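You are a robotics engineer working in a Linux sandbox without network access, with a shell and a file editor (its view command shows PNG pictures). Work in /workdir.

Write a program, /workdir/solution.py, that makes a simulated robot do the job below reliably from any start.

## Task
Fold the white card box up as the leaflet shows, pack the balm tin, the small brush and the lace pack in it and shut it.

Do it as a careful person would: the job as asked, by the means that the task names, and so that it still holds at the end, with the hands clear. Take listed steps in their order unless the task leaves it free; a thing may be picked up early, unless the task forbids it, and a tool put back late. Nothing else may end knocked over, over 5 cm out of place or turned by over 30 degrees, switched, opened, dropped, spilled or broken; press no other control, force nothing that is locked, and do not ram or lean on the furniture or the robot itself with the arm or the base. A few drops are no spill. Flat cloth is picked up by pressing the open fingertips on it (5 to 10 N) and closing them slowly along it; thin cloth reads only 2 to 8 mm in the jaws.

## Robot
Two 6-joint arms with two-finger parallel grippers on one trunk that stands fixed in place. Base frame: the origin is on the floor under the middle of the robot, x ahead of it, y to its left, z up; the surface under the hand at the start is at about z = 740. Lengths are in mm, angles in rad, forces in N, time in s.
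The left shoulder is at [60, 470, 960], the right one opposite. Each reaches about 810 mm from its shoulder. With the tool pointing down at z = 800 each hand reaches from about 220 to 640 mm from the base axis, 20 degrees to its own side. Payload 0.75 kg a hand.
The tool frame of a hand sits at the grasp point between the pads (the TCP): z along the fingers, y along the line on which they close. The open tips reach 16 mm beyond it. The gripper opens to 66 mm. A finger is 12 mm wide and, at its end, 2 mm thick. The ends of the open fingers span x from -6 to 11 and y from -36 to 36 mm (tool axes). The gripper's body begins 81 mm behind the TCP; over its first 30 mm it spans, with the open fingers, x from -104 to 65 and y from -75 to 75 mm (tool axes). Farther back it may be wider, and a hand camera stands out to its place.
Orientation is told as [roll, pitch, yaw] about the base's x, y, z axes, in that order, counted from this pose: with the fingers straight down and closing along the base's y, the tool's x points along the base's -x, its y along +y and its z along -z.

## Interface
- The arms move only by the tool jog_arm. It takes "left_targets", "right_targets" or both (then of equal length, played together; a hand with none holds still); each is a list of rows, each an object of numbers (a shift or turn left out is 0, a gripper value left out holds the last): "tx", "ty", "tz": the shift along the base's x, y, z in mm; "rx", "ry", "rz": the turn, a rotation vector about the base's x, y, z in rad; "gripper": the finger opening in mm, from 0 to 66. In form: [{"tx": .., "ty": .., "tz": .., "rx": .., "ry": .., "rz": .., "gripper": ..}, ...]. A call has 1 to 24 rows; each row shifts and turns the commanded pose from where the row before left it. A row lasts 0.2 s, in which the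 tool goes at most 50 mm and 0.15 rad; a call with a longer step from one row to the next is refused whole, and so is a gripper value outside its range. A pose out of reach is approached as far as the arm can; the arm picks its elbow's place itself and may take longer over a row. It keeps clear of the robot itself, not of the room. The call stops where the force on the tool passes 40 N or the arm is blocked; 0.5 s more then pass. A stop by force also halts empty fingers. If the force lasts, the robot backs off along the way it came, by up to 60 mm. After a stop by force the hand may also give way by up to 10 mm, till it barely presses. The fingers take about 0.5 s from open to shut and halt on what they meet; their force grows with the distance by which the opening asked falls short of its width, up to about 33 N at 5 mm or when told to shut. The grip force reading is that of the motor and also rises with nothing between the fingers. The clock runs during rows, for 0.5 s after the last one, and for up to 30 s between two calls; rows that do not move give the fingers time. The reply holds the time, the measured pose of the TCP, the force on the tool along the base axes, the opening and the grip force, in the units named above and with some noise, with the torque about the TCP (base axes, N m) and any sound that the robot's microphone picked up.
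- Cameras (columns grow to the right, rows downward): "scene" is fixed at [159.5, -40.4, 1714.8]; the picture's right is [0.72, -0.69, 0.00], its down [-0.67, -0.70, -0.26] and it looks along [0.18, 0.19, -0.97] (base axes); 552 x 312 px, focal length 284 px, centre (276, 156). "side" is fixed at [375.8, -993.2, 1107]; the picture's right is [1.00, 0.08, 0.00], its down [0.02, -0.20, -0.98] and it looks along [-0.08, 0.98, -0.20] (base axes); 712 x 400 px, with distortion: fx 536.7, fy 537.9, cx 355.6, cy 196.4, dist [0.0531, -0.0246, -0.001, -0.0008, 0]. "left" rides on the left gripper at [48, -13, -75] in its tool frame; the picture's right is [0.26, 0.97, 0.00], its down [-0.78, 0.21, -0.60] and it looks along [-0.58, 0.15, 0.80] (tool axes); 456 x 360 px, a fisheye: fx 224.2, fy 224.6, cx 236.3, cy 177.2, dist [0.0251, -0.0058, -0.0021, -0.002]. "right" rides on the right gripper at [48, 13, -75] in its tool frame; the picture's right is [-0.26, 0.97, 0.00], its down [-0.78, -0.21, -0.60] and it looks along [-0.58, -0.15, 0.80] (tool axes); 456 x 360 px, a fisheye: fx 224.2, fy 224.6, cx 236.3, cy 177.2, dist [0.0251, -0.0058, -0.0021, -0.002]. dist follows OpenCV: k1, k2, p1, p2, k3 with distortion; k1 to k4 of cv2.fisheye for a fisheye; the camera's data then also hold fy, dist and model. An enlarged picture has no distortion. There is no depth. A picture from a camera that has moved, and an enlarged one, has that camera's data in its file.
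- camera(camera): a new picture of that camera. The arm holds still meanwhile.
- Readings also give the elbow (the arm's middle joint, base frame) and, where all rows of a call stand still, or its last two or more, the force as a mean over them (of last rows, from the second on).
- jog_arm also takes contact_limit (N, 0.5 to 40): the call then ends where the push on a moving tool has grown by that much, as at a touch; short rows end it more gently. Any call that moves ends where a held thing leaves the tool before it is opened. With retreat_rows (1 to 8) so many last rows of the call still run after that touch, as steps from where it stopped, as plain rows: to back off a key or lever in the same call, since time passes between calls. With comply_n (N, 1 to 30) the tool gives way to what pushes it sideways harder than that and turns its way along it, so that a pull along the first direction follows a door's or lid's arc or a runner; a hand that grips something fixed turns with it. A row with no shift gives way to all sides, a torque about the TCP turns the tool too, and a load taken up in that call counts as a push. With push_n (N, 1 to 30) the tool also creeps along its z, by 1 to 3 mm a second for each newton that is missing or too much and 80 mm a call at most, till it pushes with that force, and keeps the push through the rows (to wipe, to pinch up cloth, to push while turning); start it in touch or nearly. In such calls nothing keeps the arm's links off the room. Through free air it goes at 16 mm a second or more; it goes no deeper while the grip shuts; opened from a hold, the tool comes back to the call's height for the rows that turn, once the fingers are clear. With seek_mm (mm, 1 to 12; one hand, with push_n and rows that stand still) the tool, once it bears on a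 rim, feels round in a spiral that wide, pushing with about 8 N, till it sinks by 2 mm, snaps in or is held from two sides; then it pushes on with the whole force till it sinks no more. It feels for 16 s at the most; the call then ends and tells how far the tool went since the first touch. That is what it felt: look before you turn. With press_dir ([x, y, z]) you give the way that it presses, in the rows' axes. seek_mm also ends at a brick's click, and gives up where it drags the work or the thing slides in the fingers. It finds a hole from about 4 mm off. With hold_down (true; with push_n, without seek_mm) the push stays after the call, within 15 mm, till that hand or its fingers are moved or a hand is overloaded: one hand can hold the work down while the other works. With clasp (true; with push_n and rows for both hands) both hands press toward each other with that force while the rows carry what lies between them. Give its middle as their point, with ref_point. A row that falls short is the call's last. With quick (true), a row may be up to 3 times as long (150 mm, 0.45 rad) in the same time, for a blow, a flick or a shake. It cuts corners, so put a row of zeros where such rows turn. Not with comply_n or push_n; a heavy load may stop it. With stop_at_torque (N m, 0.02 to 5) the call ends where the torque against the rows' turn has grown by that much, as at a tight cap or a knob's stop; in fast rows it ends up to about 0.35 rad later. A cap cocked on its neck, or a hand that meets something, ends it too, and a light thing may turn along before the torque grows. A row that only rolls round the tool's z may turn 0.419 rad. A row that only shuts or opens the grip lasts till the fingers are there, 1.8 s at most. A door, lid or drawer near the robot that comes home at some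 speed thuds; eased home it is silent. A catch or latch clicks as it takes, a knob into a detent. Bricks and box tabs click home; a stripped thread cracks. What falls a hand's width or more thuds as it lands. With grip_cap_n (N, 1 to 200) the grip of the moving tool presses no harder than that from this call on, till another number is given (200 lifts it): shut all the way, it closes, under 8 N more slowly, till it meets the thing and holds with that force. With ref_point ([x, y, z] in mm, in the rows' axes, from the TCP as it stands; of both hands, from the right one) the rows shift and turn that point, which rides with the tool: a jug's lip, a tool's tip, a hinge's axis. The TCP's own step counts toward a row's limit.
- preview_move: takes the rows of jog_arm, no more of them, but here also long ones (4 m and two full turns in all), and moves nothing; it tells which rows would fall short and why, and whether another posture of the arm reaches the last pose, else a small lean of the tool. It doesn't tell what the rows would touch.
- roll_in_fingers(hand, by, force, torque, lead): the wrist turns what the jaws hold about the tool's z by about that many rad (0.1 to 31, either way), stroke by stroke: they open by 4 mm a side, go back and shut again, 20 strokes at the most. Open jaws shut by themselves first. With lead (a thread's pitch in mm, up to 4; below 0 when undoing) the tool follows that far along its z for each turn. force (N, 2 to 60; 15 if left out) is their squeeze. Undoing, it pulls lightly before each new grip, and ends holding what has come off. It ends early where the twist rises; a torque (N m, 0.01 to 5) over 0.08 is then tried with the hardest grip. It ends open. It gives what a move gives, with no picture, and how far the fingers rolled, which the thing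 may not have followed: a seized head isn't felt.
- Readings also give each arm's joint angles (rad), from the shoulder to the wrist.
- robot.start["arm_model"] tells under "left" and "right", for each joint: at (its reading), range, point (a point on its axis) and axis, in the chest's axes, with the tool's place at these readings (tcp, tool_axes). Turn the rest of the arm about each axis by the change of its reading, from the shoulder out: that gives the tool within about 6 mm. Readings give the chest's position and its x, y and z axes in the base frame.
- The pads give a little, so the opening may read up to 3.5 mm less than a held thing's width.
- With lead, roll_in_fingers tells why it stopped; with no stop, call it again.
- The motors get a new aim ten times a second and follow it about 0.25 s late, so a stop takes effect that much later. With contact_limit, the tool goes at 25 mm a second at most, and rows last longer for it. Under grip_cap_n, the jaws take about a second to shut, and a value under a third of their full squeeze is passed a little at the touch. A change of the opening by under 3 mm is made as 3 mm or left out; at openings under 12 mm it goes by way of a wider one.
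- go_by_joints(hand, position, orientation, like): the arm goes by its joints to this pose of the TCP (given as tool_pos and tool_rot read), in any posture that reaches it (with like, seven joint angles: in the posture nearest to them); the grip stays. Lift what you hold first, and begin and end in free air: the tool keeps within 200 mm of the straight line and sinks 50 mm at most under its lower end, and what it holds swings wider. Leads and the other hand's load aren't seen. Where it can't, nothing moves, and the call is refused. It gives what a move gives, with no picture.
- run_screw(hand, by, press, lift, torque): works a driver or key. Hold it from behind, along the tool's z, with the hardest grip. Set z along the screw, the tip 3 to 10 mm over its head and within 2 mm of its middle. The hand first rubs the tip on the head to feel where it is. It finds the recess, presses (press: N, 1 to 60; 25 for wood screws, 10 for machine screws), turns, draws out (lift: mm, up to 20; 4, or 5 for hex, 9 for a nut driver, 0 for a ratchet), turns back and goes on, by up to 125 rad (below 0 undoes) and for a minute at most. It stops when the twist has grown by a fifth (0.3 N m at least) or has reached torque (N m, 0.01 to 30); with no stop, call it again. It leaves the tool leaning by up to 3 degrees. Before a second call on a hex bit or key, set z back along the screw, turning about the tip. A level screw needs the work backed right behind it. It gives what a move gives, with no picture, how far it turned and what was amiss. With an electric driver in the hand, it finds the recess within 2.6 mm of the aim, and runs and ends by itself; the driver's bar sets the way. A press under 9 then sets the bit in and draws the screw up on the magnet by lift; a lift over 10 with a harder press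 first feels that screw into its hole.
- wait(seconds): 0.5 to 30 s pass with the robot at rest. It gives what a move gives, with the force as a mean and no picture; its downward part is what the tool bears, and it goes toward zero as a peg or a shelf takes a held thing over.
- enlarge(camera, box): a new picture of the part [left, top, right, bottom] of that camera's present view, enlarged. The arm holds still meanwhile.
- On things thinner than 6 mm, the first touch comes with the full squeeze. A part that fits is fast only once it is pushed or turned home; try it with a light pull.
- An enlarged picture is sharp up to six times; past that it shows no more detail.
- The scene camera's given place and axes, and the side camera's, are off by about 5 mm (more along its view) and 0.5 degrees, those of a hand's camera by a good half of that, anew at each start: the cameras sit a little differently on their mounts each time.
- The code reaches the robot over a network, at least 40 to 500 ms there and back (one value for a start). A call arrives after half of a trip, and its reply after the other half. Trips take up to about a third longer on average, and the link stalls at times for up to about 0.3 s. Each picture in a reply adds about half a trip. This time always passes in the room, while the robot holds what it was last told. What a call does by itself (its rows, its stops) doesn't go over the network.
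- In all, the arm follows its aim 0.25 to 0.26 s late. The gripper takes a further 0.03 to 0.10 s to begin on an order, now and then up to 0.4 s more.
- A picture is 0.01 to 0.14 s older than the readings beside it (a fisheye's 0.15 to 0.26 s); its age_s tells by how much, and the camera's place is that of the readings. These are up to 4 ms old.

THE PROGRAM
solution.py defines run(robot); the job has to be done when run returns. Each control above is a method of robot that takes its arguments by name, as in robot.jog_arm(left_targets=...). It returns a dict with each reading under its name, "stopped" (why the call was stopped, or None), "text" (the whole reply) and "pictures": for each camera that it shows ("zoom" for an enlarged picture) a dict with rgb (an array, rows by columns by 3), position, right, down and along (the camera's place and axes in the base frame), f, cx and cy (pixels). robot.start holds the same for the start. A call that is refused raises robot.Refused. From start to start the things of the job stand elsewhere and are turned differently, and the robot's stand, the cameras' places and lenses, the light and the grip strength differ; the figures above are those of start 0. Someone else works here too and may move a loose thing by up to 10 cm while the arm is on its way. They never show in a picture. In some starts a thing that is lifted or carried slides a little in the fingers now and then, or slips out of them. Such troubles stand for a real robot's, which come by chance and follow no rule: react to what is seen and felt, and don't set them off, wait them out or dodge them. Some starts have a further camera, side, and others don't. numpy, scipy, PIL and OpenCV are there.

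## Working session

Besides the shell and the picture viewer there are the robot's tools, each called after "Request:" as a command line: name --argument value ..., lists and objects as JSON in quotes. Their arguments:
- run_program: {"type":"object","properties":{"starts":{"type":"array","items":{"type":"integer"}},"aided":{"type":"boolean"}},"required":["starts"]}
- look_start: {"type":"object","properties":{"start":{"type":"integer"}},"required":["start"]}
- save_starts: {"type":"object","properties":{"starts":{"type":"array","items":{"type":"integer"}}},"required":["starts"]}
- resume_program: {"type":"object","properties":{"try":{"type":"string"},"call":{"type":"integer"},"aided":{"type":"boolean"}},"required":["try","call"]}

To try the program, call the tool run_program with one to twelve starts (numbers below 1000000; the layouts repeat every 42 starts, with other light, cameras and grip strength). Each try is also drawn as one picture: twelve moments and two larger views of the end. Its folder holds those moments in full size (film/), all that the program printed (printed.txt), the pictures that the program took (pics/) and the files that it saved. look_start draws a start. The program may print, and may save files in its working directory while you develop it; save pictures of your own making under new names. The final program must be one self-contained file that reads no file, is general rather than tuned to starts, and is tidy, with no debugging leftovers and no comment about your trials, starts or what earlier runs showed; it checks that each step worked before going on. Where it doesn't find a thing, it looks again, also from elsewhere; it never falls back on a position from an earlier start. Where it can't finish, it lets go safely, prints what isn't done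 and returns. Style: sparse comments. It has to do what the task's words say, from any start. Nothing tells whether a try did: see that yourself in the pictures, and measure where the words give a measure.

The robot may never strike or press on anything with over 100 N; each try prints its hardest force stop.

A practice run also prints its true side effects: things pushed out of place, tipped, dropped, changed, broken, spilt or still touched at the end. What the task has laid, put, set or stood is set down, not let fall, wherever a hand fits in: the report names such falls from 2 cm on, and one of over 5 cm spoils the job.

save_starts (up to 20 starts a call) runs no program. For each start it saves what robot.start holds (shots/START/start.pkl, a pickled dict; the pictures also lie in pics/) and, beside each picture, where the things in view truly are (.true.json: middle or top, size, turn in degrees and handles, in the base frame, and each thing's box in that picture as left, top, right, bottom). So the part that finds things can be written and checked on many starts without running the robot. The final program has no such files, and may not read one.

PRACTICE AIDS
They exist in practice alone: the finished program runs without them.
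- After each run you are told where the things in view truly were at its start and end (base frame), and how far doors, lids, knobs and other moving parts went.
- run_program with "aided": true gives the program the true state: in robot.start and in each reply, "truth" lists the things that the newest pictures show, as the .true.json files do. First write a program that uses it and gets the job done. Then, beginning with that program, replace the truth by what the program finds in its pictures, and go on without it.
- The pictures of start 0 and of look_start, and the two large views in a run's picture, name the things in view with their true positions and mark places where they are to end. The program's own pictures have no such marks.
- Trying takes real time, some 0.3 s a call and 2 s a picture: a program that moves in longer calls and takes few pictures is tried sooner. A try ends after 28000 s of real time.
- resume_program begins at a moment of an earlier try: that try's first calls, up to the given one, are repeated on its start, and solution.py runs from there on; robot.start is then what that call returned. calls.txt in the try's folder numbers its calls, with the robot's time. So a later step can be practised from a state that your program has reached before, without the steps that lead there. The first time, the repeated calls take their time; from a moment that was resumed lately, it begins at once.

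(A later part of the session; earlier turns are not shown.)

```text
truly, at the end (base frame, mm): white card box middle [336.0, -158.0, 741.0], turned -3.0 degrees; balm tin middle [387.0, -134.0, 753.0], turned -145.0 degrees; white card box inside top [336.0, -156.0, 743.0], turned -3.0 degrees; small brush middle [310.0, -178.0, 753.0], turned 0.0 degrees; lace pack middle [308.0, -122.0, 752.0], turned -179.0 degrees; brown cream jar middle [270.0, -305.0, 760.0], turned -90.0 degrees; white cream jar middle [345.0, -305.0, 760.0], turned -90.0 degrees; white card box wall top middle [333.0, -226.0, 790.0], turned to 90.8 degrees (shut 90.0, open 0.0); black cream jar middle [420.0, -305.0, 760.0], turned -90.0 degrees; blue cream dauber middle [270.0, -241.0, 769.0], turned -93.0 degrees; black cream dauber middle [345.0, -245.0, 769.0], turned -93.0 degrees; white card box left front ear middle [270.0, -223.0, 766.0], turned to 89.6 degrees (shut 90.0, open 0.0); white card box front wall middle [332.0, -229.0, 766.0], turned to 89.4 degrees (shut 90.0, open 0.0); white card box inner wall middle [333.0, -222.0, 766.0], turned to 88.3 degrees (shut 90.0, open 0.0); white card box right front ear middle [395.0, -229.0, 766.0], turned to 89.6 degrees (shut 90.0, open 0.0); white cream dauber middle [420.0, -249.0, 769.0], turned -90.0 degrees
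truly, parts that move: white card box front wall turns from 90 (shut) to 0 (open) degrees: -0 at the start, -0.5 to 91 on the way, 89.4 at the end; white card box back wall turns from 90 (shut) to 0 (open) degrees: -0 at the start, -1.5 to 90.6 on the way, 41.8 at the end; white card box left side turns from 90 (shut) to 0 (open) degrees: 0 at the start, 0 to 141.8 on the way, 89.4 at the end; white card box right side turns from 90 (shut) to 0 (open) degrees: 0 at the start, -0.2 to 136.9 on the way, 89.7 at the end; white card box wall top turns from 90 (shut) to 0 (open) degrees: -0 at the start, -2.5 to 93.6 on the way, 90.8 at the end; white card box left front ear turns from 90 (shut) to 0 (open) degrees: -0 at the start, -15.2 to 169.5 on the way, 89.6 at the end; white card box left back ear turns from 90 (shut) to 0 (open) degrees: 0 at the start, -15 to 164.7 on the way, 86.4 at the end; white card box inner wall turns from 90 (shut) to 0 (open) degrees: -0 at the start, -1.4 to 122.1 on the way, 88.3 at the end
Stopped: the lid doesn't stay shut. Not done: shut the box.

start 16: the program ran to its end; ended at 2190 s after 1874 calls; force stops 7, the hardest at 40 N; side effects: none; picture: runs/056_start16/film.png
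truly, at the start (base frame, mm): white card box middle [516.0, 266.0, 741.0], turned 1.0 degrees; balm tin middle [385.0, 54.0, 750.0], turned -173.0 degrees; white card box inside top [516.0, 267.0, 743.0], turned 1.0 degrees; small brush middle [316.0, -48.0, 750.0], turned 57.0 degrees; lace pack middle [592.0, 28.0, 749.0], turned 28.0 degrees; blue cream dauber middle [370.0, -235.0, 769.0], turned -90.0 degrees; black cream dauber middle [445.0, -235.0, 769.0], turned -90.0 degrees; white card box left front ear middle [401.0, 167.0, 741.0], turned to -0.0 degrees (shut 90.0, open 0.0); white card box inner wall middle [517.0, 114.0, 741.0], turned to -0.0 degrees (shut 90.0, open 0.0); white card box left side middle [400.0, 265.0, 741.0], turned to 0.0 degrees (shut 90.0, open 0.0); white card box wall top middle [517.0, 141.0, 741.0], turned to -0.0 degrees (shut 90.0, open 0.0); white cream dauber middle [520.0, -235.0, 769.0], turned -90.0 degrees; white card box front wall middle [517.0, 169.0, 741.0], turned to -0.0 degrees (shut 90.0, open 0.0); brown cream jar middle [370.0, -305.0, 760.0], turned -90.0 degrees; white card box left back ear middle [399.0, 360.0, 741.0], turned to 0.0 degrees (shut 90.0, open 0.0); white cream jar middle [445.0, -305.0, 760.0], turned -90.0 degrees
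truly, at the end (base frame, mm): white card box middle [330.0, -61.0, 741.0], turned 0.0 degrees; balm tin middle [379.0, -45.0, 753.0], turned -126.0 degrees; white card box inside top [330.0, -59.0, 743.0], turned 0.0 degrees; small brush middle [312.0, -82.0, 753.0], turned 0.0 degrees; lace pack middle [302.0, -31.0, 752.0], turned 179.0 degrees; brown cream jar middle [370.0, -305.0, 760.0], turned -90.0 degrees; white cream jar middle [445.0, -305.0, 760.0], turned -90.0 degrees; blue cream dauber middle [370.0, -235.0, 769.0], turned -90.0 degrees
truly, parts that move: white card box left front ear turns from 90 (shut) to 0 (open) degrees: -0 at the start, -10.9 to 170.5 on the way, 89.6 at the end; white card box inner wall turns from 90 (shut) to 0 (open) degrees: -0 at the start, -4.5 to 125.5 on the way, 99.3 at the end; white card box left side turns from 90 (shut) to 0 (open) degrees: 0 at the start, 0 to 139.8 on the way, 89.4 at the end; white card box wall top turns from 90 (shut) to 0 (open) degrees: -0 at the start, -2.4 to 81.7 on the way, 79.7 at the end; white card box front wall turns from 90 (shut) to 0 (open) degrees: -0 at the start, -1.4 to 93.1 on the way, 89.5 at the end; white card box left back ear turns from 90 (shut) to 0 (open) degrees: 0 at the start, -10.8 to 168.9 on the way, 89.6 at the end; white card box left lid wing turns from 90 (shut) to 0 (open) degrees: 0 at the start, 0 to 172 on the way, 94.2 at the end; white card box lid turns from 90 (shut) to 0 (open) degrees: -0 at the start, -0.5 to 93.6 on the way, 93.6 at the end
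The box is folded, packed and shut.

start 0: the program ran to its end; ended at 2095 s after 1701 calls; force stops 6, the hardest at 41 N; side effects: none; picture: runs/056_start0/film.png
truly, at the start (base frame, mm): white card box middle [341.0, 210.0, 741.0], turned -23.0 degrees; balm tin middle [292.0, -71.0, 750.0], turned 72.0 degrees; white card box inside top [341.0, 211.0, 743.0], turned -23.0 degrees; small brush middle [418.0, -101.0, 750.0], turned -133.0 degrees; lace pack middle [518.0, 9.0, 749.0], turned 121.0 degrees; white card box back wall middle [379.0, 298.0, 741.0], turned to -0.0 degrees (shut 90.0, open 0.0); white card box lid middle [414.0, 382.0, 741.0], turned to -0.0 degrees (shut 90.0, open 0.0); white card box right lid wing middle [513.0, 343.0, 741.0], turned to 0.0 degrees (shut 90.0, open 0.0); white card box right back ear middle [485.0, 252.0, 741.0], turned to 0.0 degrees (shut 90.0, open 0.0); white card box lid flap middle [448.0, 462.0, 741.0], turned to 0.0 degrees (shut 90.0, open 0.0); box leaflet middle [677.0, 257.0, 873.0], turned -88.0 degrees; white card box left lid wing middle [319.0, 426.0, 741.0], turned to 0.0 degrees (shut 90.0, open 0.0); white card box right side middle [447.0, 164.0, 741.0], turned to 0.0 degrees (shut 90.0, open 0.0); white card box left back ear middle [272.0, 344.0, 741.0], turned to 0.0 degrees (shut 90.0, open 0.0); white card box inner wall middle [281.0, 71.0, 741.0], turned to -0.0 degrees (shut 90.0, open 0.0); white card box left side middle [234.0, 256.0, 741.0], turned to 0.0 degrees (shut 90.0, open 0.0)
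truly, at the end (base frame, mm): white card box middle [352.0, 17.0, 741.0], turned -10.0 degrees; balm tin middle [405.0, 24.0, 753.0], turned -72.0 degrees; white card box inside top [352.0, 19.0, 743.0], turned -10.0 degrees; brown cream jar middle [320.0, -355.0, 760.0], turned -90.0 degrees; white cream jar middle [395.0, -355.0, 760.0], turned -90.0 degrees; blue cream dauber middle [320.0, -285.0, 769.0], turned -90.0 degrees; black cream dauber middle [395.0, -285.0, 769.0], turned -90.0 degrees; black cream jar middle [470.0, -355.0, 760.0], turned -90.0 degrees; white cream dauber middle [470.0, -285.0, 769.0], turned -90.0 degrees
truly, parts that move: white card box back wall turns from 90 (shut) to 0 (open) degrees: -0 at the start, -1.3 to 90.5 on the way, 87.5 at the end; white card box lid turns from 90 (shut) to 0 (open) degrees: -0 at the start, -1 to 92.9 on the way, 92.9 at the end; white card box right lid wing turns from 90 (shut) to 0 (open) degrees: 0 at the start, 0 to 160.3 on the way, 87.8 at the end; white card box right back ear turns from 90 (shut) to 0 (open) degrees: 0 at the start, -4.4 to 166.9 on the way, 89.7 at the end; white card box lid flap turns from 90 (shut) to 0 (open) degrees: 0 at the start, 0 to 113 on the way, 86.8 at the end; white card box left lid wing turns from 90 (shut) to 0 (open) degrees: 0 at the start, 0 to 172 on the way, 94.8 at the end; white card box right side turns from 90 (shut) to 0 (open) degrees: 0 at the start, 0 to 136.6 on the way, 89.3 at the end; white card box left back ear turns from 90 (shut) to 0 (open) degrees: 0 at the start, -14.7 to 168.2 on the way, 89.7 at the end
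The box is folded, packed and shut.

start 5: the program ran to its end; ended at 2393 s after 1774 calls; force stops 1, the hardest at 40 N; side effects: none; picture: runs/056_start5/film.png
truly, at the start (base frame, mm): white card box middle [381.0, 269.0, 741.0], turned -22.0 degrees; balm tin middle [326.0, -22.0, 750.0], turned 98.0 degrees; white card box inside top [381.0, 271.0, 743.0], turned -22.0 degrees; small brush middle [461.0, -77.0, 750.0], turned -78.0 degrees; lace pack middle [554.0, -72.0, 749.0], turned 98.0 degrees; white card box back wall middle [417.0, 359.0, 741.0], turned to -0.0 degrees (shut 90.0, open 0.0); white card box right side middle [489.0, 226.0, 741.0], turned to 0.0 degrees (shut 90.0, open 0.0); white card box right back ear middle [524.0, 315.0, 741.0], turned to 0.0 degrees (shut 90.0, open 0.0); white card box front wall middle [345.0, 180.0, 741.0], turned to -0.0 degrees (shut 90.0, open 0.0); blue cream dauber middle [320.0, -185.0, 769.0], turned -90.0 degrees; black cream dauber middle [395.0, -185.0, 769.0], turned -90.0 degrees; white card box right front ear middle [452.0, 135.0, 741.0], turned to -0.0 degrees (shut 90.0, open 0.0); white card box left side middle [273.0, 313.0, 741.0], turned to 0.0 degrees (shut 90.0, open 0.0); white card box wall top middle [334.0, 154.0, 741.0], turned to -0.0 degrees (shut 90.0, open 0.0); white card box lid middle [451.0, 443.0, 741.0], turned to -0.0 degrees (shut 90.0, open 0.0); white card box left back ear middle [309.0, 401.0, 741.0], turned to 0.0 degrees (shut 90.0, open 0.0)
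truly, at the end (base frame, mm): white card box middle [361.0, -75.0, 741.0], turned -17.0 degrees; balm tin middle [417.0, -60.0, 753.0], turned -84.0 degrees; white card box inside top [361.0, -73.0, 743.0], turned -17.0 degrees; small brush middle [331.0, -90.0, 753.0], turned 162.0 degrees; lace pack middle [341.0, -38.0, 752.0], turned 163.0 degrees; brown cream jar middle [320.0, -255.0, 760.0], turned -90.0 degrees; white cream jar middle [395.0, -255.0, 760.0], turned -90.0 degrees; blue cream dauber middle [324.0, -207.0, 769.0], turned -91.0 degrees
truly, parts that move: white card box back wall turns from 90 (shut) to 0 (open) degrees: -0 at the start, -1.1 to 90.5 on the way, 45.3 at the end; white card box right side turns from 90 (shut) to 0 (open) degrees: 0 at the start, 0 to 140 on the way, 89 at the end; white card box right back ear turns from 90 (shut) to 0 (open) degrees: 0 at the start, -11.2 to 166.5 on the way, 88.9 at the end; white card box front wall turns from 90 (shut) to 0 (open) degrees: -0 at the start, -0.2 to 90.7 on the way, 89.5 at the end; white card box right front ear turns from 90 (shut) to 0 (open) degrees: -0 at the start, -11.2 to 167.4 on the way, 89.6 at the end; white card box left side turns from 90 (shut) to 0 (open) degrees: 0 at the start, 0 to 145.3 on the way, 89 at the end; white card box wall top turns from 90 (shut) to 0 (open) degrees: -0 at the start, -2.7 to 80.2 on the way, 78.2 at the end; white card box lid turns from 90 (shut) to 0 (open) degrees: -0 at the start, -0.2 to 91.1 on the way, 44.4 at the end
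The box is folded, packed and shut.

start 7: the program ran to its end; ended at 1337 s after 991 calls; force stops 7, the hardest at 40 N; side effects: none; picture: runs/056_start7/film.png
truly, at the start (base frame, mm): white card box middle [449.0, 195.0, 741.0], turned 36.0 degrees; balm tin middle [445.0, -172.0, 750.0], turned 89.0 degrees; white card box inside top [448.0, 196.0, 743.0], turned 36.0 degrees; small brush middle [483.0, -71.0, 750.0], turned 123.0 degrees; lace pack middle [332.0, -185.0, 749.0], turned -142.0 degrees; white card box left side middle [356.0, 126.0, 741.0], turned to 0.0 degrees (shut 90.0, open 0.0); white card box left back ear middle [299.0, 204.0, 741.0], turned to 0.0 degrees (shut 90.0, open 0.0); white card box left front ear middle [413.0, 48.0, 741.0], turned to -0.0 degrees (shut 90.0, open 0.0); white card box back wall middle [393.0, 273.0, 741.0], turned to -0.0 degrees (shut 90.0, open 0.0); white card box left lid wing middle [252.0, 286.0, 741.0], turned to 0.0 degrees (shut 90.0, open 0.0); white card box front wall middle [506.0, 117.0, 741.0], turned to -0.0 degrees (shut 90.0, open 0.0); white card box wall top middle [523.0, 95.0, 741.0], turned to -0.0 degrees (shut 90.0, open 0.0); white card box lid middle [339.0, 346.0, 741.0], turned to -0.0 degrees (shut 90.0, open 0.0); white card box inner wall middle [539.0, 73.0, 741.0], turned to -0.0 degrees (shut 90.0, open 0.0); blue cream dauber middle [320.0, -285.0, 769.0], turned -90.0 degrees; black cream dauber middle [395.0, -285.0, 769.0], turned -90.0 degrees
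truly, at the end (base frame, mm): white card box middle [381.0, 332.0, 742.0], turned -36.0 degrees; balm tin middle [407.0, -238.0, 750.0], turned -174.0 degrees; white card box inside top [382.0, 334.0, 743.0], turned -36.0 degrees; small brush middle [613.0, -256.0, 750.0], turned 57.0 degrees; lace pack middle [529.0, -222.0, 749.0], turned 89.0 degrees; white card box left back ear middle [360.0, 466.0, 766.0], turned to -0.3 degrees (shut 90.0, open 0.0); white card box left side middle [304.0, 389.0, 766.0], turned to 80.8 degrees (shut 90.0, open 0.0); brown cream jar middle [320.0, -355.0, 760.0], turned -90.0 degrees; white card box left front ear middle [246.0, 310.0, 766.0], turned to -0.3 degrees (shut 90.0, open 0.0); white cream jar middle [395.0, -355.0, 760.0], turned -90.0 degrees; blue cream dauber middle [320.0, -285.0, 769.0], turned -90.0 degrees; white card box left lid wing middle [408.0, 548.0, 742.0], turned to 1.0 degrees (shut 90.0, open 0.0); black cream dauber middle [395.0, -285.0, 769.0], turned -90.0 degrees; white card box back wall middle [438.0, 410.0, 742.0], turned to -0.0 degrees (shut 90.0, open 0.0); black cream jar middle [470.0, -355.0, 760.0], turned -90.0 degrees; white card box lid middle [492.0, 483.0, 741.0], turned to 0.0 degrees (shut 90.0, open 0.0)
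truly, parts that move: white card box left side turns from 90 (shut) to 0 (open) degrees: 0 at the start, 0 to 138.1 on the way, 80.8 at the end; white card box left back ear turns from 90 (shut) to 0 (open) degrees: 0 at the start, -7.2 to 0.3 on the way, -0.3 at the end; white card box left front ear turns from 90 (shut) to 0 (open) degrees: -0 at the start, -7.2 to -0 on the way, -0.3 at the end; white card box back wall turns from 90 (shut) to 0 (open) degrees: -0 at the start, -0.6 to 0.3 on the way, -0 at the end; white card box left lid wing turns from 90 (shut) to 0 (open) degrees: 0 at the start, 0 to 1 on the way, 1 at the end; white card box front wall turns from 90 (shut) to 0 (open) degrees: -0 at the start, -0 to 0.8 on the way, 0.2 at the end; white card box wall top turns from 90 (shut) to 0 (open) degrees: -0 at the start, -0.2 to 0.3 on the way, -0.1 at the end; white card box lid turns from 90 (shut) to 0 (open) degrees: -0 at the start, -0.3 to 0.1 on the way, 0 at the end
Stopped: the left arm is held up on its way. Not done: fold up the side walls; turn the ears in; lock the front wall; raise the lid; pack the tin, the brush and the laces; shut the box.

start 9: the program ran to its end; ended at 2273 s after 1706 calls; force stops 5, the hardest at 40 N; side effects: none; picture: runs/056_start9/film.png
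truly, at the start (base frame, mm): white card box middle [471.0, 230.0, 741.0], turned 15.0 degrees; balm tin middle [405.0, -40.0, 750.0], turned 173.0 degrees; white card box inside top [471.0, 232.0, 743.0], turned 15.0 degrees; small brush middle [304.0, 63.0, 750.0], turned -100.0 degrees; lace pack middle [547.0, -58.0, 749.0], turned -156.0 degrees; white card box back wall middle [447.0, 323.0, 741.0], turned to -0.0 degrees (shut 90.0, open 0.0); white card box left back ear middle [335.0, 293.0, 741.0], turned to 0.0 degrees (shut 90.0, open 0.0); white card box left side middle [359.0, 200.0, 741.0], turned to 0.0 degrees (shut 90.0, open 0.0); white card box lid middle [423.0, 411.0, 741.0], turned to -0.0 degrees (shut 90.0, open 0.0); white card box left lid wing middle [321.0, 387.0, 741.0], turned to 0.0 degrees (shut 90.0, open 0.0); white card box right back ear middle [559.0, 352.0, 741.0], turned to 0.0 degrees (shut 90.0, open 0.0); white card box front wall middle [496.0, 137.0, 741.0], turned to -0.0 degrees (shut 90.0, open 0.0); white card box left front ear middle [384.0, 106.0, 741.0], turned to -0.0 degrees (shut 90.0, open 0.0); white card box right side middle [584.0, 260.0, 741.0], turned to 0.0 degrees (shut 90.0, open 0.0); white card box right lid wing middle [525.0, 441.0, 741.0], turned to 0.0 degrees (shut 90.0, open 0.0); white card box wall top middle [503.0, 110.0, 741.0], turned to -0.0 degrees (shut 90.0, open 0.0)
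truly, at the end (base frame, mm): white card box middle [339.0, 29.0, 741.0], turned -11.0 degrees; balm tin middle [387.0, 34.0, 753.0], turned 151.0 degrees; white card box inside top [339.0, 31.0, 743.0], turned -11.0 degrees; small brush middle [308.0, 9.0, 753.0], turned 171.0 degrees; lace pack middle [311.0, 60.0, 752.0], turned -11.0 degrees; brown cream jar middle [320.0, -355.0, 760.0], turned -90.0 degrees; white cream jar middle [395.0, -355.0, 760.0], turned -90.0 degrees; blue cream dauber middle [320.0, -285.0, 769.0], turned -90.0 degrees; black cream dauber middle [395.0, -285.0, 769.0], turned -90.0 degrees; black cream jar middle [470.0, -355.0, 760.0], turned -90.0 degrees
truly, parts that move: white card box back wall turns from 90 (shut) to 0 (open) degrees: -0 at the start, -0.9 to 90.5 on the way, 87.6 at the end; white card box left back ear turns from 90 (shut) to 0 (open) degrees: 0 at the start, -15.4 to 166.7 on the way, 89.8 at the end; white card box left side turns from 90 (shut) to 0 (open) degrees: 0 at the start, 0 to 142 on the way, 89.6 at the end; white card box lid turns from 90 (shut) to 0 (open) degrees: -0 at the start, -0.2 to 94.6 on the way, 94.6 at the end; white card box left lid wing turns from 90 (shut) to 0 (open) degrees: 0 at the start, 0 to 172 on the way, 95.6 at the end; white card box right back ear turns from 90 (shut) to 0 (open) degrees: 0 at the start, -5.1 to 166.4 on the way, 89.8 at the end; white card box front wall turns from 90 (shut) to 0 (open) degrees: -0 at the start, -0.3 to 93.6 on the way, 89.5 at the end; white card box left front ear turns from 90 (shut) to 0 (open) degrees: -0 at the start, -15.5 to 168.2 on the way, 89.6 at the end
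The box is folded, packed and shut.

start 20: the program ran to its end; ended at 2635 s after 2151 calls; force stops 13, the hardest at 44 N; side effects: none; picture: runs/056_start20/film.png
truly, at the start (base frame, mm): white card box middle [336.0, 253.0, 741.0], turned 26.0 degrees; balm tin middle [291.0, 11.0, 750.0], turned 161.0 degrees; white card box inside top [335.0, 254.0, 743.0], turned 26.0 degrees; small brush middle [323.0, -80.0, 750.0], turned -154.0 degrees; lace pack middle [455.0, 29.0, 749.0], turned -35.0 degrees; white card box left front ear middle [276.0, 114.0, 741.0], turned to -0.0 degrees (shut 90.0, open 0.0); blue cream dauber middle [270.0, -185.0, 769.0], turned -90.0 degrees; white card box inner wall middle [404.0, 117.0, 741.0], turned to 0.0 degrees (shut 90.0, open 0.0); black cream dauber middle [345.0, -185.0, 769.0], turned -90.0 degrees; white card box wall top middle [392.0, 142.0, 741.0], turned to 0.0 degrees (shut 90.0, open 0.0); white card box right side middle [440.0, 305.0, 741.0], turned to 0.0 degrees (shut 90.0, open 0.0); white card box front wall middle [379.0, 167.0, 741.0], turned to -0.0 degrees (shut 90.0, open 0.0); white card box right back ear middle [397.0, 390.0, 741.0], turned to 0.0 degrees (shut 90.0, open 0.0); white card box left side middle [232.0, 201.0, 741.0], turned to -0.0 degrees (shut 90.0, open 0.0); white cream dauber middle [420.0, -185.0, 769.0], turned -90.0 degrees; box leaflet middle [662.0, 234.0, 873.0], turned -86.0 degrees
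truly, at the end (base frame, mm): white card box middle [376.0, -117.0, 741.0], turned 10.0 degrees; balm tin middle [425.0, -93.0, 753.0], turned 93.0 degrees; white card box inside top [376.0, -115.0, 743.0], turned 10.0 degrees; small brush middle [373.0, -158.0, 753.0], turned -168.0 degrees; lace pack middle [345.0, -96.0, 752.0], turned 13.0 degrees; brown cream jar middle [270.0, -255.0, 760.0], turned -90.0 degrees; white cream jar middle [345.0, -255.0, 760.0], turned -90.0 degrees; black cream dauber middle [338.0, -217.0, 769.0], turned -111.0 degrees; blue cream dauber middle [262.0, -206.0, 769.0], turned -91.0 degrees; black cream jar middle [420.0, -255.0, 760.0], turned -90.0 degrees
truly, parts that move: white card box left front ear turns from 90 (shut) to 0 (open) degrees: -0 at the start, -12.2 to 166.5 on the way, 89.6 at the end; white card box inner wall turns from 90 (shut) to 0 (open) degrees: 0 at the start, -3.6 to 123.3 on the way, 98.7 at the end; white card box wall top turns from 90 (shut) to 0 (open) degrees: 0 at the start, -4.4 to 82.9 on the way, 80.3 at the end; white card box right side turns from 90 (shut) to 0 (open) degrees: 0 at the start, 0 to 138.8 on the way, 88.8 at the end; white card box front wall turns from 90 (shut) to 0 (open) degrees: -0 at the start, -2.2 to 90.9 on the way, 89.5 at the end; white card box right back ear turns from 90 (shut) to 0 (open) degrees: 0 at the start, -8.7 to 172 on the way, 91.7 at the end; white card box left side turns from 90 (shut) to 0 (open) degrees: -0 at the start, -0 to 141.1 on the way, 88.8 at the end; white card box lid turns from 90 (shut) to 0 (open) degrees: 0 at the start, -1 to 88.7 on the way, 45.1 at the end
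The box is folded, packed and shut.

start 28: the program ran to its end; ended at 2310 s after 1781 calls; force stops 3, the hardest at 42 N; side effects: none; picture: runs/056_start28/film.png
truly, at the start (base frame, mm): white card box middle [451.0, 220.0, 741.0], turned -35.0 degrees; balm tin middle [559.0, -136.0, 750.0], turned 42.0 degrees; white card box inside top [452.0, 222.0, 743.0], turned -35.0 degrees; small brush middle [482.0, -38.0, 750.0], turned 35.0 degrees; lace pack middle [373.0, -112.0, 749.0], turned 113.0 degrees; white card box left side middle [356.0, 287.0, 741.0], turned to 0.0 degrees (shut 90.0, open 0.0); white card box left front ear middle [300.0, 207.0, 741.0], turned to -0.0 degrees (shut 90.0, open 0.0); white card box front wall middle [396.0, 141.0, 741.0], turned to -0.0 degrees (shut 90.0, open 0.0); white card box left back ear middle [411.0, 365.0, 741.0], turned to 0.0 degrees (shut 90.0, open 0.0); white card box wall top middle [380.0, 119.0, 741.0], turned to -0.0 degrees (shut 90.0, open 0.0); white card box back wall middle [506.0, 299.0, 741.0], turned to -0.0 degrees (shut 90.0, open 0.0); white card box inner wall middle [364.0, 96.0, 741.0], turned to 0.0 degrees (shut 90.0, open 0.0); white card box right side middle [546.0, 154.0, 741.0], turned to 0.0 degrees (shut 90.0, open 0.0); blue cream dauber middle [420.0, -285.0, 769.0], turned -90.0 degrees; white card box right front ear middle [490.0, 74.0, 741.0], turned to -0.0 degrees (shut 90.0, open 0.0); white card box left lid wing middle [473.0, 437.0, 741.0], turned to 0.0 degrees (shut 90.0, open 0.0)
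truly, at the end (base frame, mm): white card box middle [362.0, 13.0, 741.0], turned 7.0 degrees; balm tin middle [413.0, 36.0, 753.0], turned 57.0 degrees; white card box inside top [362.0, 15.0, 743.0], turned 7.0 degrees; small brush middle [346.0, -16.0, 753.0], turned 11.0 degrees; lace pack middle [330.0, 34.0, 752.0], turned -172.0 degrees; brown cream jar middle [420.0, -355.0, 760.0], turned -90.0 degrees; blue cream dauber middle [420.0, -285.0, 769.0], turned -90.0 degrees; white cream jar middle [495.0, -355.0, 760.0], turned -90.0 degrees
truly, parts that move: white card box left side turns from 90 (shut) to 0 (open) degrees: 0 at the start, 0 to 142.7 on the way, 89.4 at the end; white card box left front ear turns from 90 (shut) to 0 (open) degrees: -0 at the start, -18 to 169.1 on the way, 89.6 at the end; white card box front wall turns from 90 (shut) to 0 (open) degrees: -0 at the start, -0.7 to 91 on the way, 89.5 at the end; white card box left back ear turns from 90 (shut) to 0 (open) degrees: 0 at the start, -18 to 166.4 on the way, 89.7 at the end; white card box wall top turns from 90 (shut) to 0 (open) degrees: -0 at the start, -2.4 to 81.4 on the way, 79.8 at the end; white card box back wall turns from 90 (shut) to 0 (open) degrees: -0 at the start, -1.2 to 90.6 on the way, 87.5 at the end; white card box inner wall turns from 90 (shut) to 0 (open) degrees: 0 at the start, -0.1 to 125.7 on the way, 99.3 at the end; white card box right side turns from 90 (shut) to 0 (open) degrees: 0 at the start, 0 to 137.3 on the way, 89.4 at the end
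The box is folded, packed and shut.

start 35: the program ran to its end; ended at 1862 s after 1497 calls; force stops 7, the hardest at 57 N; side effects: none; picture: runs/056_start35/film.png
truly, at the start (base frame, mm): white card box middle [339.0, 240.0, 741.0], turned -21.0 degrees; balm tin middle [305.0, -4.0, 750.0], turned 5.0 degrees; white card box inside top [340.0, 242.0, 743.0], turned -21.0 degrees; small brush middle [554.0, 97.0, 750.0], turned -121.0 degrees; lace pack middle [372.0, -131.0, 749.0], turned -115.0 degrees; black cream dauber middle [345.0, -235.0, 769.0], turned -90.0 degrees; white card box back wall middle [374.0, 330.0, 741.0], turned to -0.0 degrees (shut 90.0, open 0.0); white cream dauber middle [420.0, -235.0, 769.0], turned -90.0 degrees; white card box left back ear middle [266.0, 372.0, 741.0], turned to 0.0 degrees (shut 90.0, open 0.0); white card box inner wall middle [284.0, 99.0, 741.0], turned to -0.0 degrees (shut 90.0, open 0.0); white card box right front ear middle [412.0, 107.0, 741.0], turned to -0.0 degrees (shut 90.0, open 0.0); white card box left side middle [231.0, 283.0, 741.0], turned to 0.0 degrees (shut 90.0, open 0.0); blue cream dauber middle [270.0, -235.0, 769.0], turned -90.0 degrees; white card box wall top middle [294.0, 125.0, 741.0], turned to -0.0 degrees (shut 90.0, open 0.0); white card box lid middle [407.0, 415.0, 741.0], turned to -0.0 degrees (shut 90.0, open 0.0); white card box left lid wing middle [310.0, 456.0, 741.0], turned to 0.0 degrees (shut 90.0, open 0.0)
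truly, at the end (base frame, mm): white card box middle [350.0, 36.0, 741.0], turned -11.0 degrees; balm tin middle [577.0, -280.0, 750.0], turned -49.0 degrees; white card box inside top [350.0, 37.0, 743.0], turned -11.0 degrees; small brush middle [588.0, 79.0, 750.0], turned 179.0 degrees; lace pack middle [524.0, -151.0, 749.0], turned 60.0 degrees; white card box lid flap middle [392.0, 257.0, 865.0], turned to 35.8 degrees (shut 90.0, open 0.0); brown cream jar middle [270.0, -305.0, 760.0], turned -90.0 degrees; white cream jar middle [345.0, -305.0, 760.0], turned -90.0 degrees; white card box left lid wing middle [296.0, 208.0, 821.0], turned to 94.1 degrees (shut 90.0, open 0.0); black cream jar middle [420.0, -305.0, 760.0], turned -90.0 degrees; blue cream dauber middle [270.0, -235.0, 769.0], turned -90.0 degrees; black cream dauber middle [345.0, -235.0, 769.0], turned -90.0 degrees; white card box lid middle [381.0, 201.0, 805.0], turned to 11.3 degrees (shut 90.0, open 0.0); white cream dauber middle [420.0, -235.0, 769.0], turned -90.0 degrees; blue cream jar middle [495.0, -305.0, 760.0], turned -90.0 degrees
truly, parts that move: white card box back wall turns from 90 (shut) to 0 (open) degrees: -0 at the start, -1 to 75.8 on the way, 26.7 at the end; white card box left back ear turns from 90 (shut) to 0 (open) degrees: 0 at the start, -11.5 to 168.4 on the way, 88.4 at the end; white card box inner wall turns from 90 (shut) to 0 (open) degrees: -0 at the start, -2 to 124 on the way, 99.4 at the end; white card box right front ear turns from 90 (shut) to 0 (open) degrees: -0 at the start, -8 to 167.2 on the way, 89.6 at the end; white card box left side turns from 90 (shut) to 0 (open) degrees: 0 at the start, 0 to 140.1 on the way, 88.8 at the end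; white card box wall top turns from 90 (shut) to 0 (open) degrees: -0 at the start, -2.2 to 81.3 on the way, 79.6 at the end; white card box lid turns from 90 (shut) to 0 (open) degrees: -0 at the start, -0.2 to 35.5 on the way, 11.3 at the end; white card box left lid wing turns from 90 (shut) to 0 (open) degrees: 0 at the start, 0 to 172 on the way, 94.1 at the end
Stopped: the small brush can't be picked up. Not done: pack the tin, the brush and the laces; shut the box.
```

```bash
cd /workdir; for s in 3 6 35; do echo "== $s"; grep -v -E "look [lrs] ok|ear [fb]ear|held thing" runs/056_start$s/out.txt | sed -n '/MARK stood/,$p' | cut -c1-150; done
```

```text
== 3
MARK stood 1478
#1481 shift (335 30 0) (305 15 0) 17.6
#1492 small brush cost 3.7
#1521 spot small r q0.55 693 -327 -2 err -17 8 -1
#1571 small brush [-22.5  -9.2  11.5] 181.0
#1574 lace pack cost 4.2
#1615 lace pack [-30.5  27.4  10.5] -0.9999999999999996
#1618 balm tin cost 9.0
#1654 STUCK the balm tin can't be picked up
END front=90 top=78 inner=101 back=24 lid=11 flap=36 sideR=90 fearR=90 bearR=89 wingR=93 sideL=89 fearL=90 bearL=89 wingL=96 | 300 -11 741 -3 0 [-30.5
== 6
MARK stood 1595
#1598 small brush cost 31.9
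#1656 small brush [173.7 181.3  14.5] 109.0
#1659 small brush cost 4.0
#1706 small brush [-16.8 -17.2  16.5] 180.0
#1709 lace pack cost 31.4
#1760 lace pack [   7.3 -161.9    7.5] 94.0
#1763 lace pack cost 3.5
#1803 lace pack [-34.5  20.6  10.5] 181.0
#1806 balm tin cost 5.6
#1840 balm tin [52.  15.7 11.5] 62.0
#1843 small brush cost 28.8
#1871 spot small r q0.35 329 -25 166 err -3 7 -8
#1875 spot small s q0.54 328 -33 172 err -4 -1 -2
#1880 spot small r q0.30 328 -28 170 err -4 4 -4
#1884 spot small s q0.54 328 -33 172 err -4 -1 -2
#1889 spot small r q0.30 328 -28 170 err -4 4 -4
#1893 spot small s q0.54 328 -33 172 err -4 -1 -2
#1897 spot small r q0.31 329 -26 168 err -3 6 -6
#1901 spot small s q0.54 328 -33 172 err -4 -1 -2
#1901 STUCK the small brush can't be picked up
END front=90 top=79 inner=100 back=24 lid=6 flap=47 sideR=89 fearR=90 bearR=90 wingR=88 sideL=90 fearL=90 bearL=87 wingL=95 | 359 -3 741 4 0 [-34.5  3
== 35
MARK stood 1440
#1443 small brush cost 8.2
#1487 STUCK the small brush can't be picked up
END front=90 top=80 inner=99 back=27 lid=11 flap=36 sideR=89 fearR=90 bearR=87 wingR=90 sideL=89 fearL=90 bearL=88 wingL=94 | 350 36 741 -11 0 [ 206.5
```

```bash
cd /workdir; for s in 1 0 16 9 28 5 8 20; do echo "== $s"; grep -v -E "look [lrs] ok|ear [fb]ear|held thing" runs/056_start$s/out.txt | sed -n '/MARK packed/,$p' | cut -c1-170; done
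```

```text
== 1
MARK packed 1779
#1798 pinned [ -0.  -64.7  51.8] w0.0 g19 Fz10 |  | 348 30 741 2 0
#1811 unpinned [-0.6 53.4 52.3] w54.7 g0 Fz6 | back=90 lid=62 bearR=90 bearL=90 | 349 30 741 2 0
#1817 tucked [  0.5 -49.6  83.7] w0.0 g19 Fz3 | back=85 lid=71 flap=104 | 351 28 741 3 0
#1828 left [  5.  -81.4 104.1] w0.0 g19 Fz-5 | back=87 lid=85 flap=92 | 352 29 741 3 0
#1845 lid seen 91 ?0.6 lid=94 flap=86 | 351 27 741 3 0
END front=90 top=78 inner=101 back=88 lid=94 flap=86 sideR=90 fearR=90 bearR=90 wingR=92 sideL=90 fearL=90 bearL=90 wingL=93 | 351 27 741 3 0 [-31.5  28.7  10.5] [-23.2 -
== 0
MARK packed 1629
#1648 pinned [  0.3 -65.4  49.1] w0.0 g26 Fz11 |  | 355 25 741 -9 0
#1660 unpinned [-0.2 53.6 51. ] w55.2 g1 Fz6 | back=90 lid=62 bearR=90 bearL=90 | 355 24 741 -9 0
#1666 tucked [  0.7 -50.6  83.2] w0.0 g26 Fz2 | lid=64 flap=107 | 355 24 741 -9 0
#1680 left [ -4.5 -83.2 106. ] w0.0 g26 Fz-5 | lid=76 flap=97 | 355 21 741 -10 0
#1697 lid seen 91 ?0.6 back=88 lid=93 flap=87 sideR=89 sideL=89 | 352 17 741 -10 0
END front=90 top=79 inner=100 back=88 lid=93 flap=87 sideR=89 fearR=90 bearR=90 wingR=88 sideL=89 fearL=90 bearL=90 wingL=95 | 352 17 741 -10 0 [-31.   26.   10.5] [-24.4
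== 16
MARK packed 1797
#1820 pinned [  1.4 -66.   49.5] w0.0 g23 Fz14 | bearR=85 | 332 -56 741 0 0
#1833 unpinned [ 0.7 53.8 52.2] w55.0 g1 Fz4 | back=90 lid=64 bearR=90 bearL=90 | 332 -56 741 0 0
#1839 tucked [  0.9 -51.   84.5] w0.0 g23 Fz4 | lid=66 flap=99 | 332 -56 741 0 0
#1853 left [ -5.7 -83.3 106.3] w0.0 g23 Fz-6 | back=87 lid=88 flap=90 | 331 -59 741 0 0
#1870 lid seen 91 ?0.9 lid=94 flap=86 | 330 -61 741 0 0
END front=90 top=80 inner=99 back=88 lid=94 flap=86 sideR=89 fearR=90 bearR=90 wingR=91 sideL=89 fearL=90 bearL=90 wingL=94 | 330 -61 741 0 0 [-28.   30.   10.5] [-18.  -
== 9
MARK packed 1634
#1654 pinned [  0.3 -65.1  52. ] w0.0 g23 Fz11 |  | 346 39 741 -10 0
#1666 unpinned [ 0.3 54.5 52.7] w55.1 g0 Fz6 | back=90 lid=61 bearL=90 | 346 37 741 -10 0
#1672 tucked [  1.9 -48.2  84.7] w0.0 g23 Fz1 | back=85 lid=70 flap=107 | 347 37 741 -10 0
#1685 left [ -3.5 -82.8 108.1] w0.0 g23 Fz-5 | back=87 lid=86 flap=92 | 342 33 741 -10 0
#1702 lid seen 92 ?0.8 lid=95 flap=85 | 339 29 741 -11 0
END front=90 top=79 inner=100 back=88 lid=95 flap=85 sideR=90 fearR=90 bearR=90 wingR=92 sideL=90 fearL=90 bearL=90 wingL=96 | 339 29 741 -11 0 [-33.4  25.1  10.5] [-26.6
== 28
MARK packed 1704
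#1728 pinned [  0.3 -65.9  52.5] w0.0 g25 Fz12 |  | 361 14 742 8 0
#1741 unpinned [-1.8 52.6 51.4] w55.2 g0 Fz4 | back=90 lid=58 bearL=90 | 361 7 741 8 0
#1747 tucked [  3.4 -52.1  85.2] w0.0 g26 Fz2 | back=85 lid=73 flap=96 bearR=89 | 361 14 741 8 0
#1760 left [ -6.6 -82.4 103.9] w0.0 g25 Fz-4 | back=87 lid=86 flap=92 | 364 15 741 7 0
#1777 lid seen 91 ?0.7 lid=94 flap=86 | 362 13 741 7 0
END front=90 top=80 inner=99 back=88 lid=94 flap=86 sideR=89 fearR=90 bearR=90 wingR=91 sideL=89 fearL=90 bearL=90 wingL=95 | 362 13 741 7 0 [-29.2  24.7  10.5] [-19.4 -2
== 5
MARK packed 1610
#1610 shift (351 -48 -27) (350 -45 9) 1.6
#1638 pinned [  1.  -64.3  51.1] w0.0 g24 Fz12 | bearR=87 | 342 -43 741 10 0
#1652 unpinned [-2.4 52.6 51. ] w55.0 g0 Fz3 | back=73 lid=41 bearR=90 bearL=89 | 345 -92 741 10 0
#1657 tucked [  1.4 -49.5  84.7] w0.0 g24 Fz2 |  | 345 -92 741 10 0
#1668 left [ -3.6 -83.1 102.9] w0.0 g24 Fz-4 | back=62 lid=33 | 350 -114 741 10 0
#1682 look s BAD 103/316 err 10 74 0 flap 60/35?10 fearR 99/90?1
#1682 look s BAD 95/219 err 10 74 0 back 88/46?1 lid 92/29?3 flap 87/35?2 fearR 99/90?1
#1683 look s BAD 106/304 err 10 74 0 flap 60/35?10 fearR 99/90?1
#1684 lid seen -5 ?3.6 back=46 lid=29 bearL=87 | 350 -115 741 10 0
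#1684 shift (353 -86 10) (380 -45 -9) 1.7
#1701 look r BAD 21/70 err 5 24 0 lid 41/28?3 flap 24/35?1 bearR 110/90?3 fearL 81/90?3 bearL 108/87?3
#1722 pinned [  1.4 -66.7  51.6] w0.0 g19 Fz14 |  | 374 -67 742 -9 0
#1737 unpinned [-4.1 46.9 52.9] w55.2 g1 Fz3 | back=84 lid=54 bearL=89 | 362 -94 741 -10 0
#1745 tucked [  1.5 -49.1  84.6] w0.0 g19 Fz1 | back=81 lid=49 flap=40 | 365 -98 741 -11 0
#1758 left [ -2.3 -86.8 105.3] w0.0 g19 Fz-6 | back=89 lid=61 flap=-19 | 366 -99 741 -11 0
#1770 look r BAD 95/202 err 7 33 -0 front 81/90?1 inner 110/101?2 back 89/45?1 lid 86/44?9 flap 87/-16?2 fearR 99/90?2 fearL 71/90?3
#1770 lid seen 90 ?0.8 back=45 lid=44 flap=-16 wingR=89 bearL=87 wingL=94 | 361 -75 741 -17 0
END front=90 top=78 inner=101 back=45 lid=44 flap=-16 sideR=89 fearR=90 bearR=89 wingR=89 sideL=89 fearL=90 bearL=87 wingL=94 | 361 -75 741 -17 0 [-29.9  29.5  10.5] [-24
== 8
MARK packed 1773
#1791 pinned [  0.6 -63.3  49.4] w0.0 g15 Fz10 |  | 346 20 741 -10 0
#1804 unpinned [-2.4 50.5 52. ] w55.1 g0 Fz2 | back=63 lid=34 | 332 -42 741 -10 0
#1809 tucked [ -0.2 -49.6  84.1] w0.0 g14 Fz3 |  | 332 -42 741 -10 0
#1822 left [ -3.6 -84.8 104.7] w0.0 g15 Fz-4 | back=56 | 331 -53 741 -10 0
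#1836 look s BAD 115/287 err 0 80 -0 top 79/92?1 inner 100/88?1 back 88/48?1 lid 92/30?3 flap 87/43?2 fearR 81/90?1 fearL 107/90?1
#1836 lid seen 1 ?1.4 back=48 lid=30 | 331 -54 741 -10 0
#1840 look r BAD 16/92 err -1 35 -1 top 79/92?1 inner 100/88?1 lid 45/30?1 flap 59/43?6 fearR 81/90?1 fearL 101/90?2
#1859 pinned [  1.3 -64.4  50.6] w0.0 g14 Fz10 |  | 331 -54 742 -10 0
#1871 STOP 1 (left hand): the force on the tool 
#1874 unpinned [ 3.  51.9 61.4] w52.5 g1 Fz5 | back=90 lid=50 bearL=90 | 331 -59 741 -11 0
#1880 tucked [  1.9 -50.2  84.7] w0.0 g14 Fz1 | lid=47 flap=74 | 335 -60 741 -11 0
#1886 STOP 1 (left hand): the force on the tool 
#1894 left [  2.2 -89.7 106.6] w0.0 g14 Fz-7 | lid=61 flap=20 | 337 -62 741 -11 0
#1908 lid seen -1 ?1.0 back=70 lid=50 flap=72 wingR=90 bearL=87 | 337 -45 741 -10 0
#1928 pinned [  1.2 -66.4  50.6] w0.0 g14 Fz10 | lid=40 | 337 -45 743 -10 1
#1939 STOP 3 (left hand): the force on the tool 
#1943 unpinned [ 3.  47.3 67.3] w46.1 g0 Fz21 | back=86 lid=78 wingR=88 bearL=89 wingL=93 | 337 -47 741 -11 0
#1948 tucked [ -0.5 -49.5  84. ] w0.0 g15 Fz4 | lid=83 flap=61 | 338 -46 741 -11 0
#1951 STOP 1 (left hand): the force on the tool 
#1957 STOP 1 (left hand): the force on the tool 
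#1962 left [ -1.4 -85.5 110.6] w0.0 g16 Fz-5 | lid=69 flap=56 | 327 -83 749 -12 6
#1975 look s BAD 101/231 err 0 44 -3 top 79/91?1 inner 100/88?1 lid 92/71?3 flap 87/29?2 fearR 81/90?0 fearL 101/90?1
#1975 lid seen 12 ?1.2 lid=71 flap=29 | 330 -84 741 -7 0
#1991 pinned [  2.  -63.8  49.6] w0.0 g16 Fz8 | lid=54 | 330 -84 742 -7 0
#1999 STOP 4 (left hand): the force on the tool 
#2006 unpinned [-0.6 51.1 52.7] w57.4 g0 Fz3 | back=60 lid=61 bearL=87 | 335 -135 741 -6 0
#2011 tucked [  0.1 -49.1  83.2] w0.0 g15 Fz1 |  | 335 -135 741 -6 0
#2025 left [ -0.5 -84.4 109.5] w0.0 g15 Fz-4 |  | 335 -150 741 -4 0
#2039 look s BAD 119/241 err -11 78 -4 top 79/91?1 inner 100/88?1 back 88/46?1 lid 92/54?3 flap 87/44?2 fearR 81/90?0 fearL 101/90?1
#2042 lid seen -1 ?1.1 back=42 lid=47 flap=43 | 336 -158 741 -3 0
#2042 STUCK the lid doesn't stay shut
END front=89 top=91 inner=88 back=42 lid=46 flap=43 sideR=90 fearR=90 bearR=89 wingR=88 sideL=89 fearL=90 bearL=86 wingL=92 | 336 -158 741 -3 0 [-29.8  34.5  10.5] [-24.9
== 20
MARK packed 1830
#1848 pinned [  1.7 -64.6  50.8] w0.0 g25 Fz7 |  | 344 28 741 -10 0
#1860 unpinned [-1.  52.1 50.7] w55.0 g0 Fz4 | back=90 lid=65 bearL=90 | 343 26 741 -11 0
#1867 tucked [  2.4 -50.5  83.8] w0.0 g25 Fz5 | back=86 lid=79 bearR=89 | 346 27 741 -10 0
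#1881 left [  1.9 -86.6 103.9] w0.0 g25 Fz-5 | flap=25 | 343 18 741 -11 0
#1895 lid seen 4 ?1.2 lid=77 flap=23 | 339 15 741 -11 0
#1911 pinned [  1.3 -65.3  51.2] w0.0 g25 Fz11 | lid=52 | 340 15 741 -11 0
#1919 STOP 3 (left hand): the force on the tool 
#1921 STOP 3 (left hand): the force on the tool 
#1922 STOP 6 (left hand): the force on the tool 
#1926 unpinned [-0.8 55.9 50.7] w61.0 g0 Fz4 | back=59 lid=62 bearR=92 wingR=86 wingL=86 | 333 -33 741 -11 0
#1931 tucked [  0.9 -49.4  84.9] w0.0 g26 Fz2 |  | 333 -33 741 -10 0
#1944 left [ -2.7 -88.7 102.5] w0.0 g26 Fz-5 | bearL=88 | 331 -47 741 -9 0
#1958 look s BAD 73/352 err 3 77 -1 fearL 111/90?2
#1958 look s BAD 144/295 err 3 77 -1 back 88/46?1 lid 92/52?3 flap 87/42?2 fearL 111/90?2
#1959 look s BAD 66/393 err 3 77 -1 fearL 111/90?2
#1960 look s BAD 136/385 err 3 77 -1 fearL 111/90?6
#1961 lid seen 22 ?4.0 back=46 lid=52 flap=42 | 330 -55 741 -10 0
#1978 pinned [  1.1 -65.9  50.1] w0.0 g25 Fz13 | fearL=91 | 331 -54 741 -10 0
#1987 STOP 4 (left hand): the force on the tool 
#1989 STOP 2 (left hand): the force on the tool 
#1991 STOP 4 (left hand): the force on the tool 
#1993 STOP 2 (left hand): the force on the tool 
#1995 unpinned [29.4 59.5 85.9] w61.9 g0 Fz-1 | back=70 lid=57 wingR=84 wingL=84 | 350 -66 741 -19 0
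#2001 tucked [  1.3 -49.5  82.7] w0.0 g25 Fz-4 |  | 350 -66 741 -19 0
#2004 STOP 2 (left hand): the force on the tool 
#2015 left [ -4.1 -87.2 106.7] w0.0 g25 Fz-5 |  | 323 -114 741 -11 0
#2029 look s BAD 101/300 err 10 76 1 inner 109/98?2 sideR 100/89?1 fearR 111/90?2 bearR 83/92?2 sideL 81/89?1 fearL 113/90?2
#2029 look s BAD 75/250 err 10 76 1 inner 109/98?2 back 88/47?1 lid 92/52?3 flap 87/45?2 sideR 100/89?1 fearR 111/90?2 bearR 83/92?2 sideL 81/89?1 fearL 113/90?2
#2030 look s BAD 91/343 err 10 76 1 inner 109/98?2 sideR 100/89?1 fearR 111/90?2 bearR 83/92?2 sideL 81/89?1 fearL 113/90?2
#2031 look s BAD 188/381 err 10 76 1 fearR 111/90?6 fearL 113/90?6
#2032 look s BAD 94/271 err 10 76 1
#2033 lid seen 9 ?2.5 back=47 lid=52 flap=45 | 323 -127 741 -10 0
#2033 shift (343 -119 -9) (365 -45 9) 1.9
#2036 look r BAD 82/175 err 18 11 1 sideR 100/89?1 fearR 105/90?3 sideL 77/89?1
#2036 look r BAD 73/202 err 18 11 1 sideR 100/89?1 fearR 105/90?3 sideL 77/89?1
#2039 look s BAD 112/249 err 18 11 1 sideR 100/89?1 fearR 105/90?3 sideL 77/89?1
#2044 look r BAD 43/165 err 19 7 1 lid 40/52?3 sideR 100/89?1 fearR 106/90?3 wingL 77/84?2
#2044 look r BAD 40/172 err 19 7 1 lid 40/52?3 sideR 100/89?1 fearR 106/90?3 wingL 77/84?2
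#2051 look r BAD 3/173 err 19 7 1 lid 40/52?2 flap 58/45?5 sideR 100/89?1 fearR 105/90?2 sideL 78/89?1 wingL 77/84?2
#2051 look r BAD 10/144 err 19 7 1 lid 40/52?2 flap 58/45?5 sideR 100/89?1 fearR 105/90?2 sideL 78/89?1 wingL 77/84?2
#2057 look r BAD 57/131 err 19 7 1 lid 40/52?1 flap 58/45?4 sideR 100/89?1 fearR 105/90?2 sideL 78/89?1 wingL 77/84?1
#2057 look r BAD 65/145 err 19 7 1 lid 40/52?1 flap 58/45?4 sideR 100/89?1 fearR 105/90?2 sideL 78/89?1 wingL 77/84?1
#2072 look r BAD 30/62 err 5 5 2 lid 40/52?1 flap 58/45?4 sideR 100/89?1 fearR 105/90?1 sideL 78/89?3 wingL 77/84?1
#2072 look r BAD 30/63 err 5 5 2 lid 40/52?1 flap 58/45?4 sideR 100/89?1 fearR 105/90?1 sideL 78/89?3 wingL 77/84?1
#2093 pinned [  0.9 -66.1  49.4] w0.0 g20 Fz13 | sideL=89 | 361 -48 741 9 0
#2102 STOP 3 (left hand): the force on the tool 
#2104 STOP 3 (left hand): the force on the tool 
#2106 STOP 2 (left hand): the force on the tool 
#2108 unpinned [16.  47.1 94. ] w55.0 g0 Fz-0 | back=68 lid=59 bearR=117 bearL=117 | 375 -63 741 5 0
#2113 tucked [ -0.2 -48.5  84. ] w0.0 g21 Fz3 | bearR=114 | 375 -63 741 5 0
#2127 left [ -2.7 -84.6 104.2] w0.0 g20 Fz-5 | back=59 bearR=92 bearL=88 | 379 -111 741 10 0
#2141 look s BAD 48/225 err 11 72 -1 inner 109/99?3 sideR 100/89?0 fearR 105/90?1 sideL 78/89?3 fearL 97/90?2 wingL 77/84?1
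#2144 look r BAD 45/128 err 16 34 -0 inner 110/99?2 back 88/43?1 lid 86/45?9 flap 87/44?2 sideR 100/89?0 fearR 105/90?1 sideL 81/89?2 fearL 97/90?1 wingL 77/84?1
#2147 lid seen 91 ?0.9 back=43 lid=45 | 376 -117 741 10 0
END front=90 top=80 inner=99 back=43 lid=45 flap=44 sideR=89 fearR=90 bearR=92 wingR=84 sideL=89 fearL=90 bearL=88 wingL=84 | 376 -117 741 10 0 [-26.9  26.1  10.5] [-10.1
```

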